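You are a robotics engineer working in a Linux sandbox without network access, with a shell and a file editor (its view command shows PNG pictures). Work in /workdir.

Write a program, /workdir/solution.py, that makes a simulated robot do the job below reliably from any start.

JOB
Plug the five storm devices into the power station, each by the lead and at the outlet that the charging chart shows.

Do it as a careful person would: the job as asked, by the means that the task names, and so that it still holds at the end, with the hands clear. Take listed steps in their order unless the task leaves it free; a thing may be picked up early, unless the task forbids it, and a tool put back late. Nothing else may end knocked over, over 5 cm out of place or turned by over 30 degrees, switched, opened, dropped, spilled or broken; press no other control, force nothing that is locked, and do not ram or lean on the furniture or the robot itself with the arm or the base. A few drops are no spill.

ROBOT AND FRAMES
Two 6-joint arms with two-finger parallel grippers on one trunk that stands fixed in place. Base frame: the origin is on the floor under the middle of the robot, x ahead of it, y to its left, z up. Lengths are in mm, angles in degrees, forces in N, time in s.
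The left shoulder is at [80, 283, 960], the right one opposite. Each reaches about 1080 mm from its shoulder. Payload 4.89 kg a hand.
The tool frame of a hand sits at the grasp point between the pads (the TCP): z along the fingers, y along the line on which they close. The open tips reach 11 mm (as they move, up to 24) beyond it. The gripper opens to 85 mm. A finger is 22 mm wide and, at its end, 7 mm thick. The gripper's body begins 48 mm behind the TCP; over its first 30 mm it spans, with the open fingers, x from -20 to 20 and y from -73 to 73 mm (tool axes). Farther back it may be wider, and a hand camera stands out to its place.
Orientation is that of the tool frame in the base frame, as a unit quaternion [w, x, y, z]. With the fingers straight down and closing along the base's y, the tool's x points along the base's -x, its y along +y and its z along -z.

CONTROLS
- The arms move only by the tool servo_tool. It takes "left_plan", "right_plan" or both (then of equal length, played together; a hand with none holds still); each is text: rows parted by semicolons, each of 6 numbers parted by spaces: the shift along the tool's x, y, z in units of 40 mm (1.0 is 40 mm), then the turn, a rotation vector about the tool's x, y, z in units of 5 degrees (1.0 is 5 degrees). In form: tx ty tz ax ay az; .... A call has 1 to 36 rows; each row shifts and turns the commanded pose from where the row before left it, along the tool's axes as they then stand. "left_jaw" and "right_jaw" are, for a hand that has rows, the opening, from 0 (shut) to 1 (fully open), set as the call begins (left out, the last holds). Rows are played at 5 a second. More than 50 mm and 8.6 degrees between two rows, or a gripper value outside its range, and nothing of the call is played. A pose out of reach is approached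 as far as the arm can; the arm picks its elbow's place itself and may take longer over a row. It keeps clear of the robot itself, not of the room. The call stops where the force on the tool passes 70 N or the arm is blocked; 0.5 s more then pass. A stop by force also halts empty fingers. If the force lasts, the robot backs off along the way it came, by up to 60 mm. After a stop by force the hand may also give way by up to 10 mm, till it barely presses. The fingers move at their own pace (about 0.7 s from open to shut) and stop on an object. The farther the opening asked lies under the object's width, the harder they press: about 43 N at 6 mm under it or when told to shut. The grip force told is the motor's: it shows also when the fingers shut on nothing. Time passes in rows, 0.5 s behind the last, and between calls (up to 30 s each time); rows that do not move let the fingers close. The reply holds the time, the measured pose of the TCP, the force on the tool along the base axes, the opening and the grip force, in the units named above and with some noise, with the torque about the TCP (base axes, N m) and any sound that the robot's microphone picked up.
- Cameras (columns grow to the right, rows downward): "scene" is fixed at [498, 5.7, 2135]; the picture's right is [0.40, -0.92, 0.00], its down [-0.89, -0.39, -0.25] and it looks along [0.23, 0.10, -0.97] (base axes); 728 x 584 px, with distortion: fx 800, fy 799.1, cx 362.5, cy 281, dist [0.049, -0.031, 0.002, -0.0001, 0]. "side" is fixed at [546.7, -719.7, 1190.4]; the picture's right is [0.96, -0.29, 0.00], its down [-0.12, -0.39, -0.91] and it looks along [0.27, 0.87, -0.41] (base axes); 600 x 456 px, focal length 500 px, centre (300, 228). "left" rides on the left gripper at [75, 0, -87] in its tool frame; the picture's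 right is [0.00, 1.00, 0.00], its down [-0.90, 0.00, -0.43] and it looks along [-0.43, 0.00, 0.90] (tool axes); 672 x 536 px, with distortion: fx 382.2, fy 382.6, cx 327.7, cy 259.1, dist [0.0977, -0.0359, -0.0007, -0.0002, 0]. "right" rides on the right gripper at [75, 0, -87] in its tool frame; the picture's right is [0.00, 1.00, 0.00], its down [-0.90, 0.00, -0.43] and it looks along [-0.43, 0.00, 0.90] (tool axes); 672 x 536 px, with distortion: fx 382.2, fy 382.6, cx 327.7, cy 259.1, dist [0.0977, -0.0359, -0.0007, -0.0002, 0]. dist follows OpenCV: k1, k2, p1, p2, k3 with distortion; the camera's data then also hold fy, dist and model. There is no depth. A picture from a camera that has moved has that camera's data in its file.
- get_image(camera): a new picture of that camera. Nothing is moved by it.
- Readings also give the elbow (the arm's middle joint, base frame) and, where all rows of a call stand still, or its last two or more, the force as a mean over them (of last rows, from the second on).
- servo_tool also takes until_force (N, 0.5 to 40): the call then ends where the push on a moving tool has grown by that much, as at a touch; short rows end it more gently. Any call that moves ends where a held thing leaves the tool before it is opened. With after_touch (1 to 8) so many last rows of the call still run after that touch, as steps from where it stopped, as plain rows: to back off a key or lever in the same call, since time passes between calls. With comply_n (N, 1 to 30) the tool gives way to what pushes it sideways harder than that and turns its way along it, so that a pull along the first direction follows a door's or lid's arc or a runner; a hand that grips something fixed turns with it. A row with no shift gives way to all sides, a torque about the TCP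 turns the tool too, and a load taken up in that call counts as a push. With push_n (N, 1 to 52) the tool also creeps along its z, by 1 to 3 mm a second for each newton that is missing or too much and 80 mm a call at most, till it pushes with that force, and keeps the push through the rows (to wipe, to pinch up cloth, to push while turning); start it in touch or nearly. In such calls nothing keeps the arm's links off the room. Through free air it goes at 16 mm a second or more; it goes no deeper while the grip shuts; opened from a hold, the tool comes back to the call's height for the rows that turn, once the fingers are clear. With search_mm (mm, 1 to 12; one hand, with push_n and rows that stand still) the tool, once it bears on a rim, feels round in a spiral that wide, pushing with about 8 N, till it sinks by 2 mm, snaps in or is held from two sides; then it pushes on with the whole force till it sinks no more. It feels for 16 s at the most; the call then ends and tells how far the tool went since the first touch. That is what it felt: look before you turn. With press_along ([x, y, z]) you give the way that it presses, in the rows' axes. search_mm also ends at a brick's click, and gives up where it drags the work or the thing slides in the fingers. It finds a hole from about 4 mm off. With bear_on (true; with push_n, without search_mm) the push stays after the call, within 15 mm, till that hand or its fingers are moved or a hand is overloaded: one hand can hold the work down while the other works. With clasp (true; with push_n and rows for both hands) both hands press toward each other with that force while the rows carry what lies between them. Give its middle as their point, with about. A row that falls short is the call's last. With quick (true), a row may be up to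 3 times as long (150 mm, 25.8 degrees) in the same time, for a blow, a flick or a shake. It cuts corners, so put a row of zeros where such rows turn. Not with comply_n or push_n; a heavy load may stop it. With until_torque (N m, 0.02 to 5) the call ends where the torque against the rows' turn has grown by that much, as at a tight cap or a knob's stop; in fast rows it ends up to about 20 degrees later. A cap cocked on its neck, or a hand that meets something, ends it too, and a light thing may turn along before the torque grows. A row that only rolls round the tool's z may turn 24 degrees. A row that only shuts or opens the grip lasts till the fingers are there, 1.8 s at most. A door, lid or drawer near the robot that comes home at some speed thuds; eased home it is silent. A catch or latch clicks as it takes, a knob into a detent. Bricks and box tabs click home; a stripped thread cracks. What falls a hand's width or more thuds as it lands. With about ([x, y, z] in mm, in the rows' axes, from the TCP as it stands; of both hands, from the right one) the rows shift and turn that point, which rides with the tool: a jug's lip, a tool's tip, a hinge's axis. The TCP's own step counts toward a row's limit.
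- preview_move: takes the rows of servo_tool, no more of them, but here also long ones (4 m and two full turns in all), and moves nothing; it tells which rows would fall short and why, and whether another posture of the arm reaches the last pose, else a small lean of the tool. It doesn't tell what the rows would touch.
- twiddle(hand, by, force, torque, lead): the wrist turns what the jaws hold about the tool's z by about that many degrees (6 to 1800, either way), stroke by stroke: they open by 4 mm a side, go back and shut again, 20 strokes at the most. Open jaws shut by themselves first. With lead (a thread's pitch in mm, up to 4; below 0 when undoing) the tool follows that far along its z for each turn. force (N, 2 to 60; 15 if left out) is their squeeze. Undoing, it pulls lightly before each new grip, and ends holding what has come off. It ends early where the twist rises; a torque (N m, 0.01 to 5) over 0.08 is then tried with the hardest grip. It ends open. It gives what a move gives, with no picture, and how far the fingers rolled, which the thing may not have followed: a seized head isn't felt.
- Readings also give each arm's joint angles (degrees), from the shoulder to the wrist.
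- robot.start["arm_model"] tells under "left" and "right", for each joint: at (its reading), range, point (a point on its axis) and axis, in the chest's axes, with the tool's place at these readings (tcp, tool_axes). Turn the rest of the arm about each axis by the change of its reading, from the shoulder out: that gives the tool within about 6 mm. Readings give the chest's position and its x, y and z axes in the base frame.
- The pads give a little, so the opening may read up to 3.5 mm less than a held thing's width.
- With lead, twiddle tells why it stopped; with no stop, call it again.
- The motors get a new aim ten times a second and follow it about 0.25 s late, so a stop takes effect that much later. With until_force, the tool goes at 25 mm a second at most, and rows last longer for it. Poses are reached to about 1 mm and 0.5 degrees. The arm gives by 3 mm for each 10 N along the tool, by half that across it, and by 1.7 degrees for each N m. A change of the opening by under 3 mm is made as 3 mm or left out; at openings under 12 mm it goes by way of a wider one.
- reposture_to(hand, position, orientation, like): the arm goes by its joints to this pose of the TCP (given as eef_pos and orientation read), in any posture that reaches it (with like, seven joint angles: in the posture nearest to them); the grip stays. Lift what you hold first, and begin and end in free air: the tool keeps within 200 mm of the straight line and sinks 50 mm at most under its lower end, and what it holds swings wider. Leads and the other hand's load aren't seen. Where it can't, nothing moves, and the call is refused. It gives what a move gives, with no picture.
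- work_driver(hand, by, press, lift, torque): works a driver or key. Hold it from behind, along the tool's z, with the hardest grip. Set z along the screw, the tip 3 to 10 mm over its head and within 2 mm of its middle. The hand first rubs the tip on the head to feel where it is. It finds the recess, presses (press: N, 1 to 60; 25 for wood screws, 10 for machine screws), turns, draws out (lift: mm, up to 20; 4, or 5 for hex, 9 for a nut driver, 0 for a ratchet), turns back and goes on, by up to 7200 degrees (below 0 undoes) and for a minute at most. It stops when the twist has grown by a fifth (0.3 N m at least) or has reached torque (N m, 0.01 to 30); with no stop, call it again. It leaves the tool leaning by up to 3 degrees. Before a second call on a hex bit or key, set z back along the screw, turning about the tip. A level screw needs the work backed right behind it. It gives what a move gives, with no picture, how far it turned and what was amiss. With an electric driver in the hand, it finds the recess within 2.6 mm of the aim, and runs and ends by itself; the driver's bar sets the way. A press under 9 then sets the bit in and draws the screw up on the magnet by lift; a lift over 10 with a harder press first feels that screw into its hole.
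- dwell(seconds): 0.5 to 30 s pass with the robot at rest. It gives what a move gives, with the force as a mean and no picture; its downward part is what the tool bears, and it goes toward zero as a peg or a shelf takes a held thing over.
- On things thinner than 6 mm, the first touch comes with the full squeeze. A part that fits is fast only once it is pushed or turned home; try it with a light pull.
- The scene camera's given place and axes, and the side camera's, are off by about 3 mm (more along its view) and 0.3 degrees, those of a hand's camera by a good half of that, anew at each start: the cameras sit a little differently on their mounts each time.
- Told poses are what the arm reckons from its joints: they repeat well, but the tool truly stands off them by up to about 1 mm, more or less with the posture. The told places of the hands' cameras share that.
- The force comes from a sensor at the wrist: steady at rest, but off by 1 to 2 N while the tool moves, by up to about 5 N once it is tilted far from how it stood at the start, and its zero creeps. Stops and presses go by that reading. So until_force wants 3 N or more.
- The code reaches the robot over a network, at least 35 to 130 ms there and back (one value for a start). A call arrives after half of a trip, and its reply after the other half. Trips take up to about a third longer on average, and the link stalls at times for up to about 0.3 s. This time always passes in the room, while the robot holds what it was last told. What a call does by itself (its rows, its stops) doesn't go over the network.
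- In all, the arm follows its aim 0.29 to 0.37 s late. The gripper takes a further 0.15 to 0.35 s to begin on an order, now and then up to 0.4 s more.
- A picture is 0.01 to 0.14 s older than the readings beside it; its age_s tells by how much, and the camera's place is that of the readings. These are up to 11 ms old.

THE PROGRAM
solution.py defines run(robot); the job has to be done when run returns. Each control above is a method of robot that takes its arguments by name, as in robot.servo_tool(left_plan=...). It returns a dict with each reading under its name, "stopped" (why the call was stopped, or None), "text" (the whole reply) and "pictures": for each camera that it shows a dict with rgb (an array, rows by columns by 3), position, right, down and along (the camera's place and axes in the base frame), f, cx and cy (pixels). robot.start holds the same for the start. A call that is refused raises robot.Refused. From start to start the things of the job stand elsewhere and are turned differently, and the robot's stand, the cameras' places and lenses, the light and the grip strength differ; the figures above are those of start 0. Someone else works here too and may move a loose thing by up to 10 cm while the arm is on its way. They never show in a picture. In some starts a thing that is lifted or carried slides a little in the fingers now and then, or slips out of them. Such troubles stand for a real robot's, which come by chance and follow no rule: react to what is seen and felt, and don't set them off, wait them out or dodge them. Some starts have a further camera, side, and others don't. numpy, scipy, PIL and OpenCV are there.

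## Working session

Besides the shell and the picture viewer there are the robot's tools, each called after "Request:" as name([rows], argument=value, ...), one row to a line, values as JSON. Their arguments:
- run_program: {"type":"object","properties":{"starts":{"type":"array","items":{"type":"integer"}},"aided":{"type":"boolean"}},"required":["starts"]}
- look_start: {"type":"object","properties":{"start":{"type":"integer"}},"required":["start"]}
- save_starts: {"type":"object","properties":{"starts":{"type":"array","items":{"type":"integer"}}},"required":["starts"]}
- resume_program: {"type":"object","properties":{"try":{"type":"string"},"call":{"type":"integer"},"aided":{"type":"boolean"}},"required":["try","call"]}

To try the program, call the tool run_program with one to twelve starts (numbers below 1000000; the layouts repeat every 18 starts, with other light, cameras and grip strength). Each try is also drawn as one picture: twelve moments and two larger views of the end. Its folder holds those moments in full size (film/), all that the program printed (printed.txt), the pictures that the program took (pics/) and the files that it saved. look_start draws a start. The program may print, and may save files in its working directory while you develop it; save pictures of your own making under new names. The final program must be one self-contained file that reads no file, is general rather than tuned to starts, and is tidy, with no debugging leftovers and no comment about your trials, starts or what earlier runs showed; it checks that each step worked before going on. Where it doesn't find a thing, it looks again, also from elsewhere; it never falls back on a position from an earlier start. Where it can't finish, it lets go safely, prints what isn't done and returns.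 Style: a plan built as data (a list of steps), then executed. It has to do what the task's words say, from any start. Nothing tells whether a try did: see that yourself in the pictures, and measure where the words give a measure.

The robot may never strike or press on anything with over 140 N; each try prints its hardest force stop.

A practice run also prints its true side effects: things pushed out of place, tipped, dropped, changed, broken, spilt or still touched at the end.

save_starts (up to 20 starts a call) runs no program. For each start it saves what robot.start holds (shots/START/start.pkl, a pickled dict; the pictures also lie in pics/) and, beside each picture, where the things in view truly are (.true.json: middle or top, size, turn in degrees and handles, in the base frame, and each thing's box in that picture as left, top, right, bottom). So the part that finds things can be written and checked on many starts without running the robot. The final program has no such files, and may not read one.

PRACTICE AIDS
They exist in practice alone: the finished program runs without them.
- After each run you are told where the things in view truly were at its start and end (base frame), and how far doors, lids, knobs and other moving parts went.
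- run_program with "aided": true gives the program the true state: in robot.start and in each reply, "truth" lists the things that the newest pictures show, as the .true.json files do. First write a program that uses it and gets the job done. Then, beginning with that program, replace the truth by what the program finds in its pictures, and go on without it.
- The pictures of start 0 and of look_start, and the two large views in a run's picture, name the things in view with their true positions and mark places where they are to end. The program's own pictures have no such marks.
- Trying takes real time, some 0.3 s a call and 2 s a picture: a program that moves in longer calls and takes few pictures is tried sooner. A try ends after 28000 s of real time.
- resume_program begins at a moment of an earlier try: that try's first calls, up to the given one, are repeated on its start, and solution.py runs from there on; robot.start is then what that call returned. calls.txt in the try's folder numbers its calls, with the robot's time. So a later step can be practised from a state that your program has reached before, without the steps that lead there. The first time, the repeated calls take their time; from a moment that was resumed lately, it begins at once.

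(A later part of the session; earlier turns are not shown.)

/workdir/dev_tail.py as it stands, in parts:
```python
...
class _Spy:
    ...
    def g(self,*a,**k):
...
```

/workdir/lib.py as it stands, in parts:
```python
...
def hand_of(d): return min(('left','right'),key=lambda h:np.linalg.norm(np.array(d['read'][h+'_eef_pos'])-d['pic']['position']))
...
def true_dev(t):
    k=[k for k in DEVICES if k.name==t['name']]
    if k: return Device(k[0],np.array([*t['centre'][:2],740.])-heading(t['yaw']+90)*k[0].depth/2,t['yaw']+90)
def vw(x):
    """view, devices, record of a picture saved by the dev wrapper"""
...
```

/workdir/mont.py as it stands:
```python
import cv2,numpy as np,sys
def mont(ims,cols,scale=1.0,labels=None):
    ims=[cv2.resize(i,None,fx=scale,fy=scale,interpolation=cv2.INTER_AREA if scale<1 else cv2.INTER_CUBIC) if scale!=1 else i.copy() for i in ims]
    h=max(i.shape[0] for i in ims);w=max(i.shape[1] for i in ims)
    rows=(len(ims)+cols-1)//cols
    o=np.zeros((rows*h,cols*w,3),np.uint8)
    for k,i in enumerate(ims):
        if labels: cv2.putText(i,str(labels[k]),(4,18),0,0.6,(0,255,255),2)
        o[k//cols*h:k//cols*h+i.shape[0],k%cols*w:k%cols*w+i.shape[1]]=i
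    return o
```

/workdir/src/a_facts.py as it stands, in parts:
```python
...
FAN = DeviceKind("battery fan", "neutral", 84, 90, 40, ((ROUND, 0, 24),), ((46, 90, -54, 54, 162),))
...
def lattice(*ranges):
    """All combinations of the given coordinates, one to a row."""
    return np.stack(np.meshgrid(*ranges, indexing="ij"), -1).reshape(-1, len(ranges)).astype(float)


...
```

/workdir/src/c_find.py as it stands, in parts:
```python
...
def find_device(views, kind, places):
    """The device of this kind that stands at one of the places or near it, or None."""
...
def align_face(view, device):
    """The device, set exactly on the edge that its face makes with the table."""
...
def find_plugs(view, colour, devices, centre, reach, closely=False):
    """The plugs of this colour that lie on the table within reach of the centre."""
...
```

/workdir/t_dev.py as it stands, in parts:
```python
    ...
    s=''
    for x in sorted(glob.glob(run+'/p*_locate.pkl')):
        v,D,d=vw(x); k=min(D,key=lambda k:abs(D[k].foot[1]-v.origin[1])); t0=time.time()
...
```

Request:
run_program(starts=[20,23,27,29,33,24], aided=true)

```text
start 20: the program ran to its end; ended at 1005 s after 584 calls; force stops 0; side effects: none; picture: runs/025_start20/film.png
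truly, at the start (base frame, mm): red lead middle [752.0, 116.0, 742.0]; red wide plug middle [795.0, -119.0, 747.0], turned -175.0 degrees; red narrow plug middle [704.0, 351.0, 745.0], turned 10.0 degrees; blue lead middle [803.0, -60.0, 742.0]; blue wide plug middle [813.0, 212.0, 745.0], turned -2.0 degrees; blue narrow plug middle [772.0, -326.0, 746.0], turned 159.0 degrees; green lead middle [780.0, -218.0, 742.0]; green wide plug middle [780.0, 81.0, 748.0], turned -7.0 degrees; green narrow plug middle [815.0, -515.0, 745.0], turned -175.0 degrees; white lead middle [703.0, -13.0, 743.0]; white round plug middle [637.0, -305.0, 746.0], turned 166.0 degrees; white round plug middle [759.0, 279.0, 746.0], turned -1.0 degrees; orange lead middle [656.0, -182.0, 742.0]; orange round plug middle [628.0, 37.0, 746.0], turned 8.0 degrees; orange round plug middle [690.0, -399.0, 746.0], turned -179.0 degrees; weather radio middle [876.0, 173.0, 810.0], turned -97.0 degrees
truly, at the end (base frame, mm): red lead middle [746.0, 135.0, 753.0]; red wide plug middle [856.0, 53.0, 786.0], turned -90.0 degrees; red narrow plug middle [856.0, 146.0, 770.0], turned -91.0 degrees; blue lead middle [778.0, -65.0, 751.0]; blue wide plug middle [855.0, 12.0, 786.0], turned -93.0 degrees; blue narrow plug middle [855.0, -202.0, 762.0], turned 90.0 degrees; green lead middle [729.0, -219.0, 750.0]; green wide plug middle [856.0, -31.0, 786.0], turned -91.0 degrees; green narrow plug middle [855.0, -400.0, 762.0], turned -91.0 degrees; white lead middle [736.0, 126.0, 752.0]; white round plug middle [856.0, -73.0, 786.0], turned -90.0 degrees; white round plug middle [857.0, 331.0, 764.0], turned -90.0 degrees; orange lead middle [743.0, -200.0, 759.0]; orange round plug middle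 [855.0, -115.0, 786.0], turned -90.0 degrees; orange round plug middle [855.0, -286.0, 767.0], turned -92.0 degrees
connected 11111111111111111111 {'tow': '1', 'shift': '111111', 'grasp': '1111111111111111', 'push': '1111111111', 'find_leads': '11'} t 1005.3 pics 89 wall 1721

start 23: the program ran to its end; ended at 994 s after 544 calls; force stops 0; side effects: none; picture: runs/025_start23/film.png
truly, at the start (base frame, mm): red lead middle [789.0, 124.0, 742.0]; red wide plug middle [779.0, -118.0, 745.0], turned 178.0 degrees; red narrow plug middle [799.0, 364.0, 745.0], turned -2.0 degrees; blue lead middle [822.0, -136.0, 742.0]; blue wide plug middle [828.0, 135.0, 745.0], turned -1.0 degrees; blue narrow plug middle [816.0, -406.0, 745.0], turned 179.0 degrees; green lead middle [731.0, -126.0, 742.0]; green wide plug middle [706.0, 171.0, 745.0], turned 7.0 degrees; green narrow plug middle [769.0, -422.0, 745.0], turned -174.0 degrees; white lead middle [748.0, -48.0, 743.0]; white round plug middle [724.0, -348.0, 746.0], turned 175.0 degrees; white round plug middle [770.0, 253.0, 746.0], turned -4.0 degrees; orange lead middle [662.0, -228.0, 742.0]; orange round plug middle [638.0, -7.0, 746.0], turned 6.0 degrees; orange round plug middle [687.0, -448.0, 746.0], turned -174.0 degrees; walkie-talkie middle [896.0, -389.0, 823.0], turned -93.0 degrees
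truly, at the end (base frame, mm): red lead middle [740.0, 132.0, 755.0]; red wide plug middle [856.0, 54.0, 786.0], turned -90.0 degrees; red narrow plug middle [855.0, 170.0, 770.0], turned -92.0 degrees; blue lead middle [733.0, -115.0, 753.0]; blue wide plug middle [856.0, 13.0, 786.0], turned -90.0 degrees; blue narrow plug middle [855.0, -205.0, 762.0], turned -89.0 degrees; green lead middle [724.0, -206.0, 752.0]; green wide plug middle [856.0, -29.0, 786.0], turned -90.0 degrees; green narrow plug middle [855.0, -388.0, 763.0], turned -90.0 degrees; white lead middle [734.0, 130.0, 752.0]; white round plug middle [856.0, -71.0, 786.0], turned -90.0 degrees; white round plug middle [853.0, 338.0, 764.0], turned -83.0 degrees; orange lead middle [744.0, -200.0, 756.0]; orange round plug middle [855.0, -113.0, 786.0], turned -90.0 degrees; orange round plug middle [856.0, -292.0, 766.0], turned -90.0 degrees
connected 11111011111111111111 {'tow': '1', 'shift': '0111', 'grasp': '1111111111111', 'push': '1111111111', 'find_leads': '1111'} t 993.8 pics 99 wall 1732

start 27: the program ran to its end; ended at 976 s after 549 calls; force stops 0; side effects: none; picture: runs/025_start27/film.png
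truly, at the start (base frame, mm): red lead middle [815.0, 150.0, 742.0]; red wide plug middle [769.0, -80.0, 746.0], turned 151.0 degrees; red narrow plug middle [834.0, 388.0, 745.0], turned -7.0 degrees; blue lead middle [770.0, -54.0, 743.0]; blue wide plug middle [834.0, 209.0, 746.0], turned -12.0 degrees; blue narrow plug middle [723.0, -318.0, 745.0], turned 168.0 degrees; green lead middle [802.0, -194.0, 742.0]; green wide plug middle [771.0, 105.0, 745.0], turned 0.0 degrees; green narrow plug middle [836.0, -493.0, 745.0], turned -174.0 degrees; white lead middle [706.0, 126.0, 742.0]; white round plug middle [718.0, -176.0, 746.0], turned -178.0 degrees; white round plug middle [695.0, 428.0, 746.0], turned 2.0 degrees; orange lead middle [646.0, -134.0, 742.0]; orange round plug middle [613.0, 85.0, 746.0], turned 9.0 degrees; orange round plug middle [680.0, -353.0, 746.0], turned -171.0 degrees; searchlight middle [899.0, -286.0, 794.0], turned -80.0 degrees
truly, at the end (base frame, mm): red lead middle [754.0, 115.0, 758.0]; red wide plug middle [856.0, 51.0, 786.0], turned -88.0 degrees; red narrow plug middle [855.0, 157.0, 770.0], turned -91.0 degrees; blue lead middle [722.0, -81.0, 754.0]; blue wide plug middle [856.0, 10.0, 787.0], turned -90.0 degrees; blue narrow plug middle [854.0, -202.0, 762.0], turned -89.0 degrees; green lead middle [725.0, -207.0, 751.0]; green wide plug middle [856.0, -32.0, 786.0], turned -90.0 degrees; green narrow plug middle [855.0, -392.0, 763.0], turned -92.0 degrees; white lead middle [736.0, 125.0, 753.0]; white round plug middle [856.0, -74.0, 786.0], turned -90.0 degrees; white round plug middle [856.0, 335.0, 764.0], turned -90.0 degrees; orange lead middle [744.0, -206.0, 757.0]; orange round plug middle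 [856.0, -116.0, 786.0], turned -90.0 degrees; orange round plug middle [855.0, -290.0, 766.0], turned -85.0 degrees
connected 01111111111111111111 {'tow': '00000001', 'shift': '00000001111', 'grasp': '11111111111111', 'push': '1111111111', 'find_leads': '1'} t 975.6 pics 90 wall 1626

start 29: the program ran to its end; ended at 1012 s after 555 calls; force stops 0; side effects: none; picture: runs/025_start29/film.png
truly, at the start (base frame, mm): red lead middle [781.0, 174.0, 743.0]; red wide plug middle [774.0, -67.0, 747.0], turned 177.0 degrees; red narrow plug middle [783.0, 415.0, 745.0], turned 0.0 degrees; blue lead middle [748.0, -26.0, 742.0]; blue wide plug middle [696.0, 240.0, 746.0], turned 14.0 degrees; blue narrow plug middle [798.0, -292.0, 745.0], turned -169.0 degrees; green lead middle [809.0, -235.0, 742.0]; green wide plug middle [764.0, 63.0, 745.0], turned 9.0 degrees; green narrow plug middle [856.0, -531.0, 745.0], turned -171.0 degrees; white lead middle [693.0, 62.0, 743.0]; white round plug middle [665.0, -238.0, 746.0], turned 176.0 degrees; white round plug middle [720.0, 363.0, 746.0], turned -5.0 degrees; orange lead middle [681.0, -189.0, 742.0]; orange round plug middle [647.0, 30.0, 746.0], turned 9.0 degrees; orange round plug middle [717.0, -408.0, 746.0], turned -171.0 degrees; power bank middle [895.0, -202.0, 758.0], turned -95.0 degrees
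truly, at the end (base frame, mm): red lead middle [736.0, 131.0, 755.0]; red wide plug middle [856.0, 75.0, 786.0], turned -88.0 degrees; red narrow plug middle [855.0, 175.0, 770.0], turned -91.0 degrees; blue lead middle [732.0, -53.0, 752.0]; blue wide plug middle [855.0, 35.0, 785.0], turned -95.0 degrees; blue narrow plug middle [855.0, -200.0, 762.0], turned -91.0 degrees; green lead middle [802.0, -242.0, 749.0]; green wide plug middle [855.0, -9.0, 786.0], turned -87.0 degrees; green narrow plug middle [856.0, -532.0, 745.0], turned -172.0 degrees; white lead middle [729.0, 137.0, 754.0]; white round plug middle [856.0, -51.0, 786.0], turned -90.0 degrees; white round plug middle [857.0, 333.0, 764.0], turned -89.0 degrees; orange lead middle [747.0, -193.0, 757.0]; orange round plug middle [857.0, -92.0, 786.0], turned -90.0 degrees; orange round plug middle [856.0, -290.0, 766.0], turned -89.0 degrees
Not done: plug the green lead into the walkie-talkie.
connected 11111110111111111011 {'tow': '1', 'shift': '1111', 'grasp': '1111111111111', 'push': '111111111', 'find_leads': '11111'} t 1011.7 pics 103 wall 1556

start 33: the program ran to its end; ended at 930 s after 535 calls; force stops 0; side effects: none; picture: runs/025_start33/film.png
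truly, at the start (base frame, mm): red lead middle [843.0, 299.0, 742.0]; red wide plug middle [832.0, 58.0, 745.0], turned 178.0 degrees; red narrow plug middle [853.0, 539.0, 745.0], turned -2.0 degrees; blue lead middle [870.0, 59.0, 742.0]; blue wide plug middle [872.0, 330.0, 745.0], turned 0.0 degrees; blue narrow plug middle [870.0, -211.0, 745.0], turned 180.0 degrees; green lead middle [803.0, 88.0, 742.0]; green wide plug middle [797.0, 389.0, 745.0], turned 1.0 degrees; green narrow plug middle [812.0, -212.0, 745.0], turned -179.0 degrees; white lead middle [705.0, 146.0, 743.0]; white round plug middle [678.0, -153.0, 746.0], turned 173.0 degrees; white round plug middle [749.0, 442.0, 746.0], turned -7.0 degrees; orange lead middle [741.0, 90.0, 742.0]; orange round plug middle [705.0, 308.0, 746.0], turned 4.0 degrees; orange round plug middle [774.0, -129.0, 746.0], turned -171.0 degrees; searchlight middle [934.0, -138.0, 794.0], turned -85.0 degrees
truly, at the end (base frame, mm): red lead middle [788.0, 272.0, 756.0]; red wide plug middle [906.0, 207.0, 786.0], turned -90.0 degrees; red narrow plug middle [906.0, 298.0, 770.0], turned -91.0 degrees; blue lead middle [779.0, 44.0, 752.0]; blue wide plug middle [906.0, 165.0, 786.0], turned -91.0 degrees; blue narrow plug middle [905.0, -49.0, 762.0], turned -90.0 degrees; green lead middle [777.0, -28.0, 751.0]; green wide plug middle [906.0, 123.0, 786.0], turned -91.0 degrees; green narrow plug middle [904.0, -225.0, 763.0], turned -93.0 degrees; white lead middle [781.0, 278.0, 754.0]; white round plug middle [906.0, 81.0, 786.0], turned -90.0 degrees; white round plug middle [906.0, 476.0, 764.0], turned -90.0 degrees; orange lead middle [795.0, -53.0, 758.0]; orange round plug middle [907.0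, 39.0, 786.0], turned -90.0 degrees; orange round plug middle [906.0, -141.0, 766.0], turned -90.0 degrees
connected 11111111111111111111 {'tow': '1', 'shift': '01111', 'grasp': '11111111111111', 'push': '1111111111', 'find_leads': '1'} t 929.5 pics 83 wall 1661

start 24: the program ran to its end; ended at 1024 s after 586 calls; force stops 0; side effects: none; picture: runs/025_start24/film.png
truly, at the start (base frame, mm): red lead middle [783.0, 202.0, 743.0]; red wide plug middle [809.0, -36.0, 748.0], turned -169.0 degrees; red narrow plug middle [792.0, 440.0, 745.0], turned -1.0 degrees; blue lead middle [816.0, -56.0, 742.0]; blue wide plug middle [823.0, 215.0, 745.0], turned -1.0 degrees; blue narrow plug middle [810.0, -326.0, 745.0], turned 179.0 degrees; green lead middle [780.0, 45.0, 742.0]; green wide plug middle [807.0, 344.0, 745.0], turned -2.0 degrees; green narrow plug middle [763.0, -253.0, 745.0], turned 175.0 degrees; white lead middle [701.0, 126.0, 742.0]; white round plug middle [734.0, -174.0, 746.0], turned -174.0 degrees; white round plug middle [670.0, 426.0, 746.0], turned 6.0 degrees; orange lead middle [621.0, -61.0, 742.0]; orange round plug middle [637.0, 161.0, 746.0], turned -4.0 degrees; orange round plug middle [607.0, -282.0, 746.0], turned 176.0 degrees; walkie-talkie middle [899.0, -272.0, 823.0], turned -95.0 degrees
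truly, at the end (base frame, mm): red lead middle [741.0, 196.0, 756.0]; red wide plug middle [855.0, 169.0, 785.0], turned -86.0 degrees; red narrow plug middle [855.0, 270.0, 770.0], turned -92.0 degrees; blue lead middle [727.0, -4.0, 752.0]; blue wide plug middle [856.0, 129.0, 785.0], turned -94.0 degrees; blue narrow plug middle [855.0, -106.0, 762.0], turned -90.0 degrees; green lead middle [748.0, -49.0, 752.0]; green wide plug middle [856.0, 86.0, 786.0], turned -91.0 degrees; green narrow plug middle [854.0, -271.0, 763.0], turned -91.0 degrees; white lead middle [732.0, 231.0, 753.0]; white round plug middle [857.0, 44.0, 786.0], turned -90.0 degrees; white round plug middle [854.0, 442.0, 764.0], turned -83.0 degrees; orange lead middle [746.0, -90.0, 757.0]; orange round plug middle [856.0, 2.0, 786.0], turned -90.0 degrees; orange round plug middle [856.0, -190.0, 765.0], turned -90.0 degrees
connected 11111111111111111111 {'tow': '1', 'shift': '01111', 'grasp': '11111111111111', 'push': '111111110011', 'find_leads': '1'} t 1024.0 pics 84 wall 1812
```

```bash
cd /workdir; python lg.py 025_start29 "green walkie" "white battery" -f | cut -c1-500 | head -12; echo ----23; python lg.py 025_start23 "blue power bank" "red weather" -f | cut -c1-420 | head -9; echo ----27; python lg.py 025_start27 | head -9| cut -c1-200; echo ----24; python lg.py 025_start24 "white battery" "orange search" | cut -c1-200 | head -12
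```

```text
== green walkie-talkie 0 #402 t 725.9
 sight -> <walkie-talkie [868.3 -368. ] 0.6> [#405 p60]
 find_leads -> True [#420 p66]
 <green narrow [855. -530.7] -79 f0.80> <white round [713. 334.9] 74 f0.77> <orange round [695.2 -356.8] -52 f0.77>
 find_leads -> True [#434 p72]
 <green narrow [855. -530.8] -79 f0.80> <white round [713. 335.1] 74 f0.74> <orange round [695.2 -356.8] -52 f0.78>
 watch -> None [#436 p73]
 connect -> False [#436 p73]
----23
== blue power bank 0 #317 t 585.8
 sight -> <power bank [868.3 -204.5] -0.9> [#319 p50]
 find_leads -> True [#336 p57]
 <red narrow [798. 323.6] 80 f0.75> <blue narrow [813.7 -360. ] -112 f0.76> <green narrow [766.3 -402.7] -87 f0.84> <white round [762.3 246.5] 84 f0.73> <orange round [675. -403.8] -67 f0.75>
 find_leads -> True [#350 p63]
 <red narrow [798.4 323.6] 80 f0.76> <blue narrow [813.6 -360.3] -112 f0.76> <green narrow [766.2 -403. ] -87 f0.84> <white round [762.5 246.5] 84 f0.71> <orange round [674.8 -404.2] -67 f0.75>
 watch -> None [#352 p64]
 connect -> False [#352 p64]
----27
 table 741.1000939997181 [0.1 0.5 0.4] [array([1.2, 1.3, 3.2]), array([-0.4, 0. , 0.8])]
== blue power station 1 #98 t 179.6
 watch -> <blue wide [833.4 207.4] 77 f0.89> c0/0/56/0 [#103 p27]
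 shift -> False [#103 p27]
 tow -> False [#103 p27]
 watch -> <blue wide [833.4 207.4] 77 f0.88> c0/0/58/0 [#105 p28]
 shift -> False [#105 p28]
 tow -> False [#105 p28]
 watch -> <blue wide [833.4 207.5] 77 f0.89> c0/0/58/0 [#107 p29]
----24
== white battery fan 0 #435 t 772.5
 watch -> <white round [671.1 413.7] 96 f0.86> c0/0/0/0 [#441 p65]
 grasp left grip(-4,15,1.0,0.0) -> 12.0 [#449 p65]
 838.8(-4,1,3) 839.7(-7,0,5) 841.1(-9,2,5) 842.2(-11,3,5) 843.2(-14,4,5) 844.0(-17,6,6) 844.3(-23,5,6) 845.1(-26,8,8) 846.0(-30,10,7) 846.4(-34,10,8) 847.1(-37,12,8) 847.9(-41,13,8) 848.4(-46,12,11) 8
 847.7(-2,1,-2) 852.0(-6,2,-0) 852.6(-10,4,-1) 852.7(-15,6,-1) 853.7(-20,8,-1) 854.1(-23,9,-2) 854.2(-28,9,-2) 854.7(-33,11,1) 855.0(-39,13,2) 855.7(-42,14,3) 856.8(-47,16,3)
 OK peak 21 end 856.6(-21,7,3)
```

```bash
cd /workdir; python - <<'E'
from lib import *
ims=[]
for r,n in (('025_start29',61),('025_start23',51),('025_start27',27),('025_start24',65),('025_start24',66),('025_start24',68)):
    v,D,d=vw(f'runs/{r}/p{n:03d}')
    print(r,n,v.origin,[(t['name'],t['centre'],t['yaw'],t['tilt']) for t in d['truth'] if any(k in t['name'] for k in (('fan','white round') if '24' in r else ('narrow',) if '27' not in r else ('blue wide',)))],[(k.name,x.foot,round(x.yaw,1)) for k,x in D.items() if '24' in r and k is FAN])
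    ims.append(np.ascontiguousarray(d['pic']['rgb'][::-1,::-1,::-1]))
cv2.imwrite('v/a.png',mont(ims,3,0.66,['29:61','23:51','27:27','24:65','24:66','24:68']))
E
grep -n "fan" runs/025_start24/log.txt | cut -c1-120
```

```text
025_start29 61 [ 793.9 -508.9  975.7] [('red narrow plug', [855.0, 175.0, 770.0], -90.0, 90), ('blue narrow plug', [855.0, -200.0, 762.0], -91.0, 91), ('green narrow plug', [856.0, -532.0, 745.0], -172.0, 90)] []
025_start23 51 [ 794.  -388.2  977.5] [('red narrow plug', [801.0, 324.0, 745.0], -8.0, 90), ('blue narrow plug', [816.0, -362.0, 745.0], 156.0, 90), ('green narrow plug', [768.0, -402.0, 745.0], -178.0, 90)] []
025_start27 27 [796.1 184.3 972.7] [('blue wide plug', [834.0, 209.0, 746.0], -12.0, 89)] []
025_start24 65 [668.  406.3 973.1] [('white round plug', [857.0, 44.0, 786.0], -90.0, 90), ('white round plug', [671.0, 415.0, 746.0], 5.0, 90), ('battery fan', [912.0, 446.0, 821.0], -84.0, 0)] [('battery fan', array([863.5, 441.3, 740.1]), np.float64(6.3))]
025_start24 66 [729.7 425.6 848.7] [('white round plug', [857.0, 44.0, 786.0], -90.0, 90), ('white round plug', [834.0, 438.0, 764.0], -83.0, 90), ('battery fan', [912.0, 446.0, 821.0], -84.0, 0)] [('battery fan', array([863.5, 441.3, 740.1]), np.float64(6.3))]
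025_start24 68 [724.6 425.5 844.6] [('white round plug', [857.0, 44.0, 786.0], -90.0, 90), ('white round plug', [826.0, 437.0, 767.0], -84.0, 95), ('battery fan', [888.0, 445.0, 825.0], -85.0, 2)] [('battery fan', array([863.5, 441.3, 740.1]), np.float64(6.3))]
6:     <battery fan [862.6 437.4] 9.3> <weather radio [866.3 296.3] -0.6> <power station [860.1  85.6] 1.3> <power bank 
7:  locate  -> <battery fan [864.3 437.9] 8.6> [#26 p9]
12:  locate  -> <battery fan [866.6 441.3] 6.8> [#34 p10]
13:  seat battery fan -> True [#34 p10]
168:== white battery fan 0 #435 t 772.5
169:  sight  -> <battery fan [863.5 441.3] 6.3> [#438 p64]
181:  is_plugged white battery fan 0 -> True [#520 p69]
218:== white battery fan 0 #579 t 1006.4
219:  is_plugged white battery fan 0 -> True [#582 p83]
```

View /workdir/v/a.png

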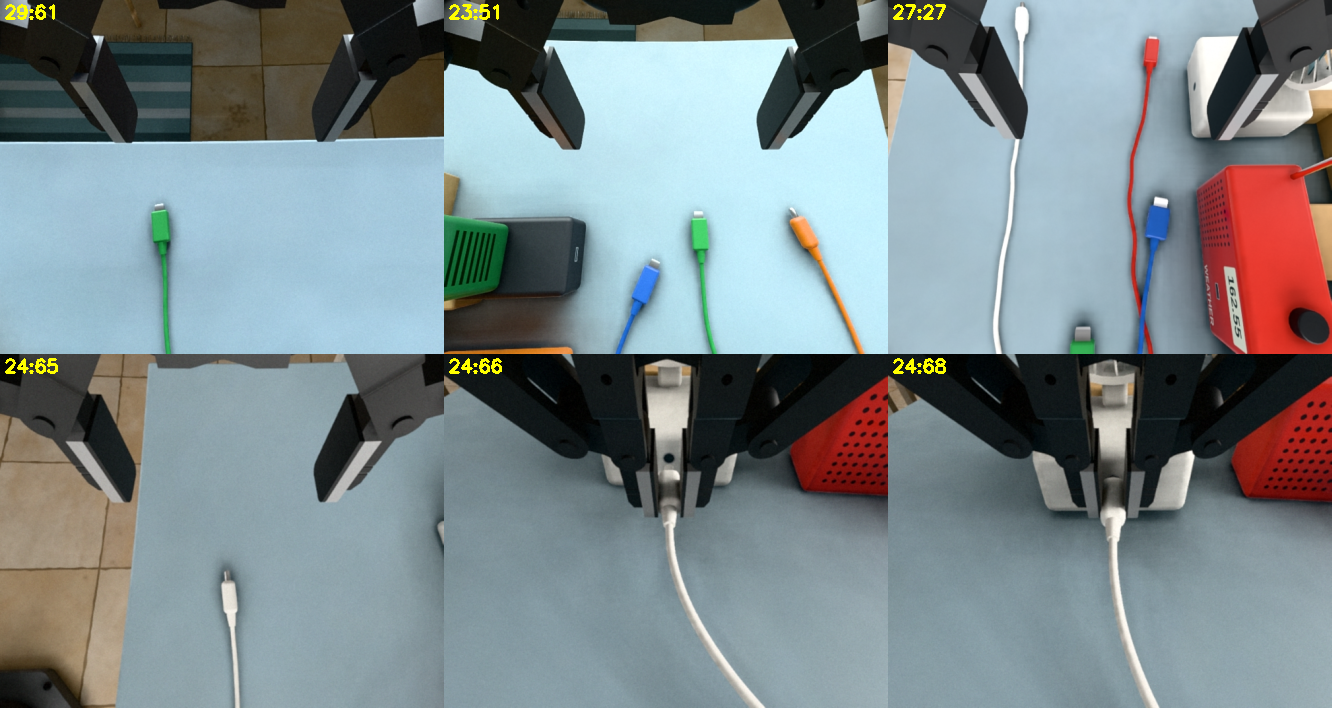

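```bash
cd /workdir; cat > t_kind.py <<'E'
from lib import *
import sys
# kind / on-edge verdicts of close looks against the truth
from collections import Counter
C=Counter()
for run in sum((sorted(glob.glob(f'runs/{a}*')) for a in sys.argv[1:]),[]):
  last=None
  for x in sorted(glob.glob(f'{run}/p*_watch.pkl')):
    v,D,d=vw(x)
    for t in d['truth'] or []:
        n=t['name'].split()
        if n[-1]!='plug' or n[1]=='round' or t['centre'][2]>752: continue
        c=np.array(t['centre'])
        if abs(c[0]-v.origin[0])>75 or abs(c[1]-v.origin[1]-20*(1 if hand_of(d)=='left' else -1))>15: continue
        if last==(t['name'],t['centre']): continue
        last=(t['name'],t['centre'])
        P=[p for p in find_plugs(v,n[0],D.values(),c,40,True) if np.linalg.norm(p.foot[:2]-c[:2])<12]
        got=(P[0].kind.name,P[0].on_edge) if P else None
        C[n[1],got]+=1
        if got!=(n[1],False): print(x[5:-10],t['name'],c,got,round(c[0]-v.origin[0]),P and round(P[0].fit,2))
print(C)
E
time python t_kind.py 025 022_start27
```

```text
025_start23/p052 blue narrow plug [ 816. -362.  745.] ('wide', True) 22 0.87
025_start29/p061 green narrow plug [ 856. -532.  745.] ('wide', True) 62 0.86
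022_start27/p028 blue narrow plug [ 720. -312.  752.] None 1 []
022_start27/p065 blue narrow plug [ 710. -303.  747.] ('narrow', True) -11 0.85
022_start27/p066 blue narrow plug [ 736. -288.  747.] ('narrow', True) -3 0.86
022_start27/p067 blue narrow plug [ 716. -314.  747.] ('narrow', True) -1 0.85
022_start27/p068 blue narrow plug [ 738. -291.  747.] ('narrow', True) -3 0.84
022_start27/p069 blue narrow plug [ 723. -321.  747.] ('narrow', True) 0 0.85
022_start27/p070 blue narrow plug [ 706. -350.  748.] ('narrow', True) -2 0.87
022_start27/p075 blue narrow plug [ 686. -362.  750.] ('wide', True) 0 0.88
022_start27/p076 blue narrow plug [ 687. -361.  750.] ('wide', True) 0 0.89
022_start27/p077 blue narrow plug [ 687. -360.  750.] ('wide', True) 1 0.88
022_start27/p079 blue narrow plug [ 687. -359.  750.] ('wide', True) -1 0.88
022_start27/p080 blue narrow plug [ 656. -370.  749.] ('wide', True) -1 0.86
022_start27/p081 blue narrow plug [ 626. -378.  747.] ('narrow', True) 0 0.85
022_start27/p082 blue narrow plug [ 655. -367.  749.] ('wide', True) 0 0.83
022_start27/p083 blue narrow plug [ 625. -377.  747.] ('narrow', True) 0 0.85
022_start27/p084 blue narrow plug [ 654. -366.  749.] ('narrow', True) 0 0.87
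022_start27/p086 blue narrow plug [ 624. -376.  747.] ('narrow', True) 0 0.85
022_start27/p087 blue narrow plug [ 653. -365.  749.] ('narrow', True) 0 0.87
022_start27/p088 blue narrow plug [ 623. -376.  747.] ('narrow', True) 1 0.85
022_start27/p089 blue narrow plug [ 652. -365.  749.] ('narrow', True) 0 0.87
022_start27/p090 blue narrow plug [ 623. -376.  747.] ('narrow', True) 2 0.85
022_start27/p091 blue narrow plug [ 652. -365.  749.] ('narrow', True) 0 0.87
Counter({('wide', ('wide', False)): 46, ('narrow', ('narrow', False)): 29, ('narrow', ('narrow', True)): 15, ('narrow', ('wide', True)): 8, ('narrow', None): 1})
real	0m24.394s
user	0m23.161s
sys	0m0.734s
```

```bash
cd /workdir; cat > t_align.py <<'E'
from lib import *
import sys
for run in sum((sorted(glob.glob(f'runs/{a}*')) for a in sys.argv[1:]),[]):
    s=''
    for x in sorted(glob.glob(run+'/p*_locate.pkl')):
        v,D,d=vw(x); k=min(D,key=lambda k:abs(D[k].foot[1]-v.origin[1]))
        T=[true_dev(t) for t in d['truth'] or [] if t['name']==k.name]
        if not T: continue
        f=find_device([v],k,D[k].foot[:2]+lattice(np.arange(-30,31,6),np.arange(-30,31,6))); g=align_face(v,f)
        s+=f" |{k.name.split()[-1][:2]} {T[0].yaw:.0f}:{f.yaw-T[0].yaw:.0f}>{g.yaw-T[0].yaw:.0f},x{g.foot[0]-T[0].foot[0]:.0f}"
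    print(run[5:],s.replace('-0','0'))
E
python t_align.py 025; for r in runs/025*; do grep "sight  -> <" $r/log.txt | sed 's/.*<\(.*\)\[.*\] \(.*\)>.*/\2/' | tr '\n' ' '; echo; done; grep -h curve runs/025*/log.txt | grep -o "([-0-9,]*)\*" | tr '\n' ' '
```

```text
025_start20  |fa -3:-1>0,x0 |fa 0:-2>-1,x0 |ra -7:-1>-1,x1 |ra 0:0>-1,x0 |st -4:1>0,x3 |st 0:0>0,x3 |se -7:-1>-2,x3 |se -3:0>0,x1 |wa -11:2>0,x1 |wa -1:-1>0,x2
025_start23  |fa 15:-3>0,x-1 |fa 7:-1>-1,x-1 |ra -1:0>-1,x0 |ra 0:-1>-1,x0 |st 2:0>0,x3 |st 0:-1>0,x3 |ba 5:1>0,x0 |se 0:-1>0,x1 |se 0:-1>1,x1 |wa -3:0>0,x1 |wa 0:0>0,x1
025_start24  |fa 9:0>0,x-1 |fa 6:-1>0,x-1 |ra 0:1>0,x0 |ra 0:0>-1,x0 |st 2:1>0,x2 |st 0:1>0,x1 |ba 3:3>1,x-1 |wa -5:2>0,x0 |wa 0:0>0,x0
025_start27  |fa 0:1>0,x0 |fa 0:0>0,x0 |ra 0:-1>0,x0 |ra 0:2>-1,x0 |st -3:0>0,x1 |st 0:0>0,x2 |se 10:2>0,x1 |se 4:0>1,x1 |wa -2:0>0,x0 |wa 0:1>0,x0
025_start29  |fa 1:0>0,x0 |fa 0:-1>0,x-1 |ra -3:0>0,x0 |ra 0:0>-1,x0 |st 4:0>1,x3 |st 0:0>1,x3 |ba -5:2>0,x0 |ba 0:0>0,x1 |se 0:0>0,x1 |se 0:2>1,x2 |wa -2:2>1,x0 |wa 0:1>1,x1
025_start33  |fa 3:-1>0,x1 |fa 0:-1>0,x0 |ra 5:-1>-1,x0 |ra 0:0>-1,x0 |st -4:0>0,x2 |st 0:-1>0,x2 |se 5:0>0,x1 |wa -3:2>0,x1 |wa 0:3>0,x1
-0.4 0.1 0.1 0.1 0.1 0.6 -0.2 -1.0 -0.5 -2.1 
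-0.1 -0.1 -0.1 -0.1 -0.1 -0.9 -0.5 0.4 6.7 0.1 1.1 
0.1 0.6 0.6 0.1 0.1 -0.2 -0.1 -0.0 6.3 0.1 
0.1 0.1 0.1 0.1 0.1 -0.6 -0.5 -0.8 -0.0 4.7 0.1 
0.2 0.2 0.7 0.7 0.7 0.8 -0.1 0.6 0.6 1.0 0.6 
-0.2 -0.2 -0.2 -0.2 -0.2 0.0 -0.1 -0.0 -0.2 0.1 
(-14,4,2)* (-11,3,2)* (-27,-4,5)* (-13,-3,2)* (-17,-2,1)* (-11,-1,-1)* (-16,-6,2)* (-11,-4,0)* (-12,1,4)* (-15,-1,4)* (-11,2,1)* (-15,2,1)* (-10,-1,2)* (-16,-2,5)* (-14,0,2)* (-9,1,3)* (-12,-1,1)* (-16,5,4)* (-12,0,4)* (-9,-0,0)* (-13,2,5)* (-16,0,5)* (-14,2,4)* (-16,3,4)* (-10,3,3)* (-14,-0,4)* (-10,0,5)* (-9,1,-1)* (-21,7,3)* (-16,0,1)* (-14,1,3)* (-11,-3,3)* (-18,-2,6)* (-10,-1,0)* (-9,-1,1)* (-10,-1,2)* (-11,-0,1)* (-10,1,1)* (-13,2,2)* (-16,2,4)* (-14,1,2)* (-10,-1,2)* (-8,0,1)* (-8,-3,2)* (-9,-1,3)* (-8,-1,1)* (-10,1,-0)* (-17,-1,4)* (-10,-0,2)* (-16,1,3)* (-11,-1,2)* (-12,1,-0)* (-14,2,1)* (-16,4,2)* (-14,-2,1)* (-18,-4,3)* (-10,-0,1)* (-11,-0,2)* (-16,-1,4)* 
```

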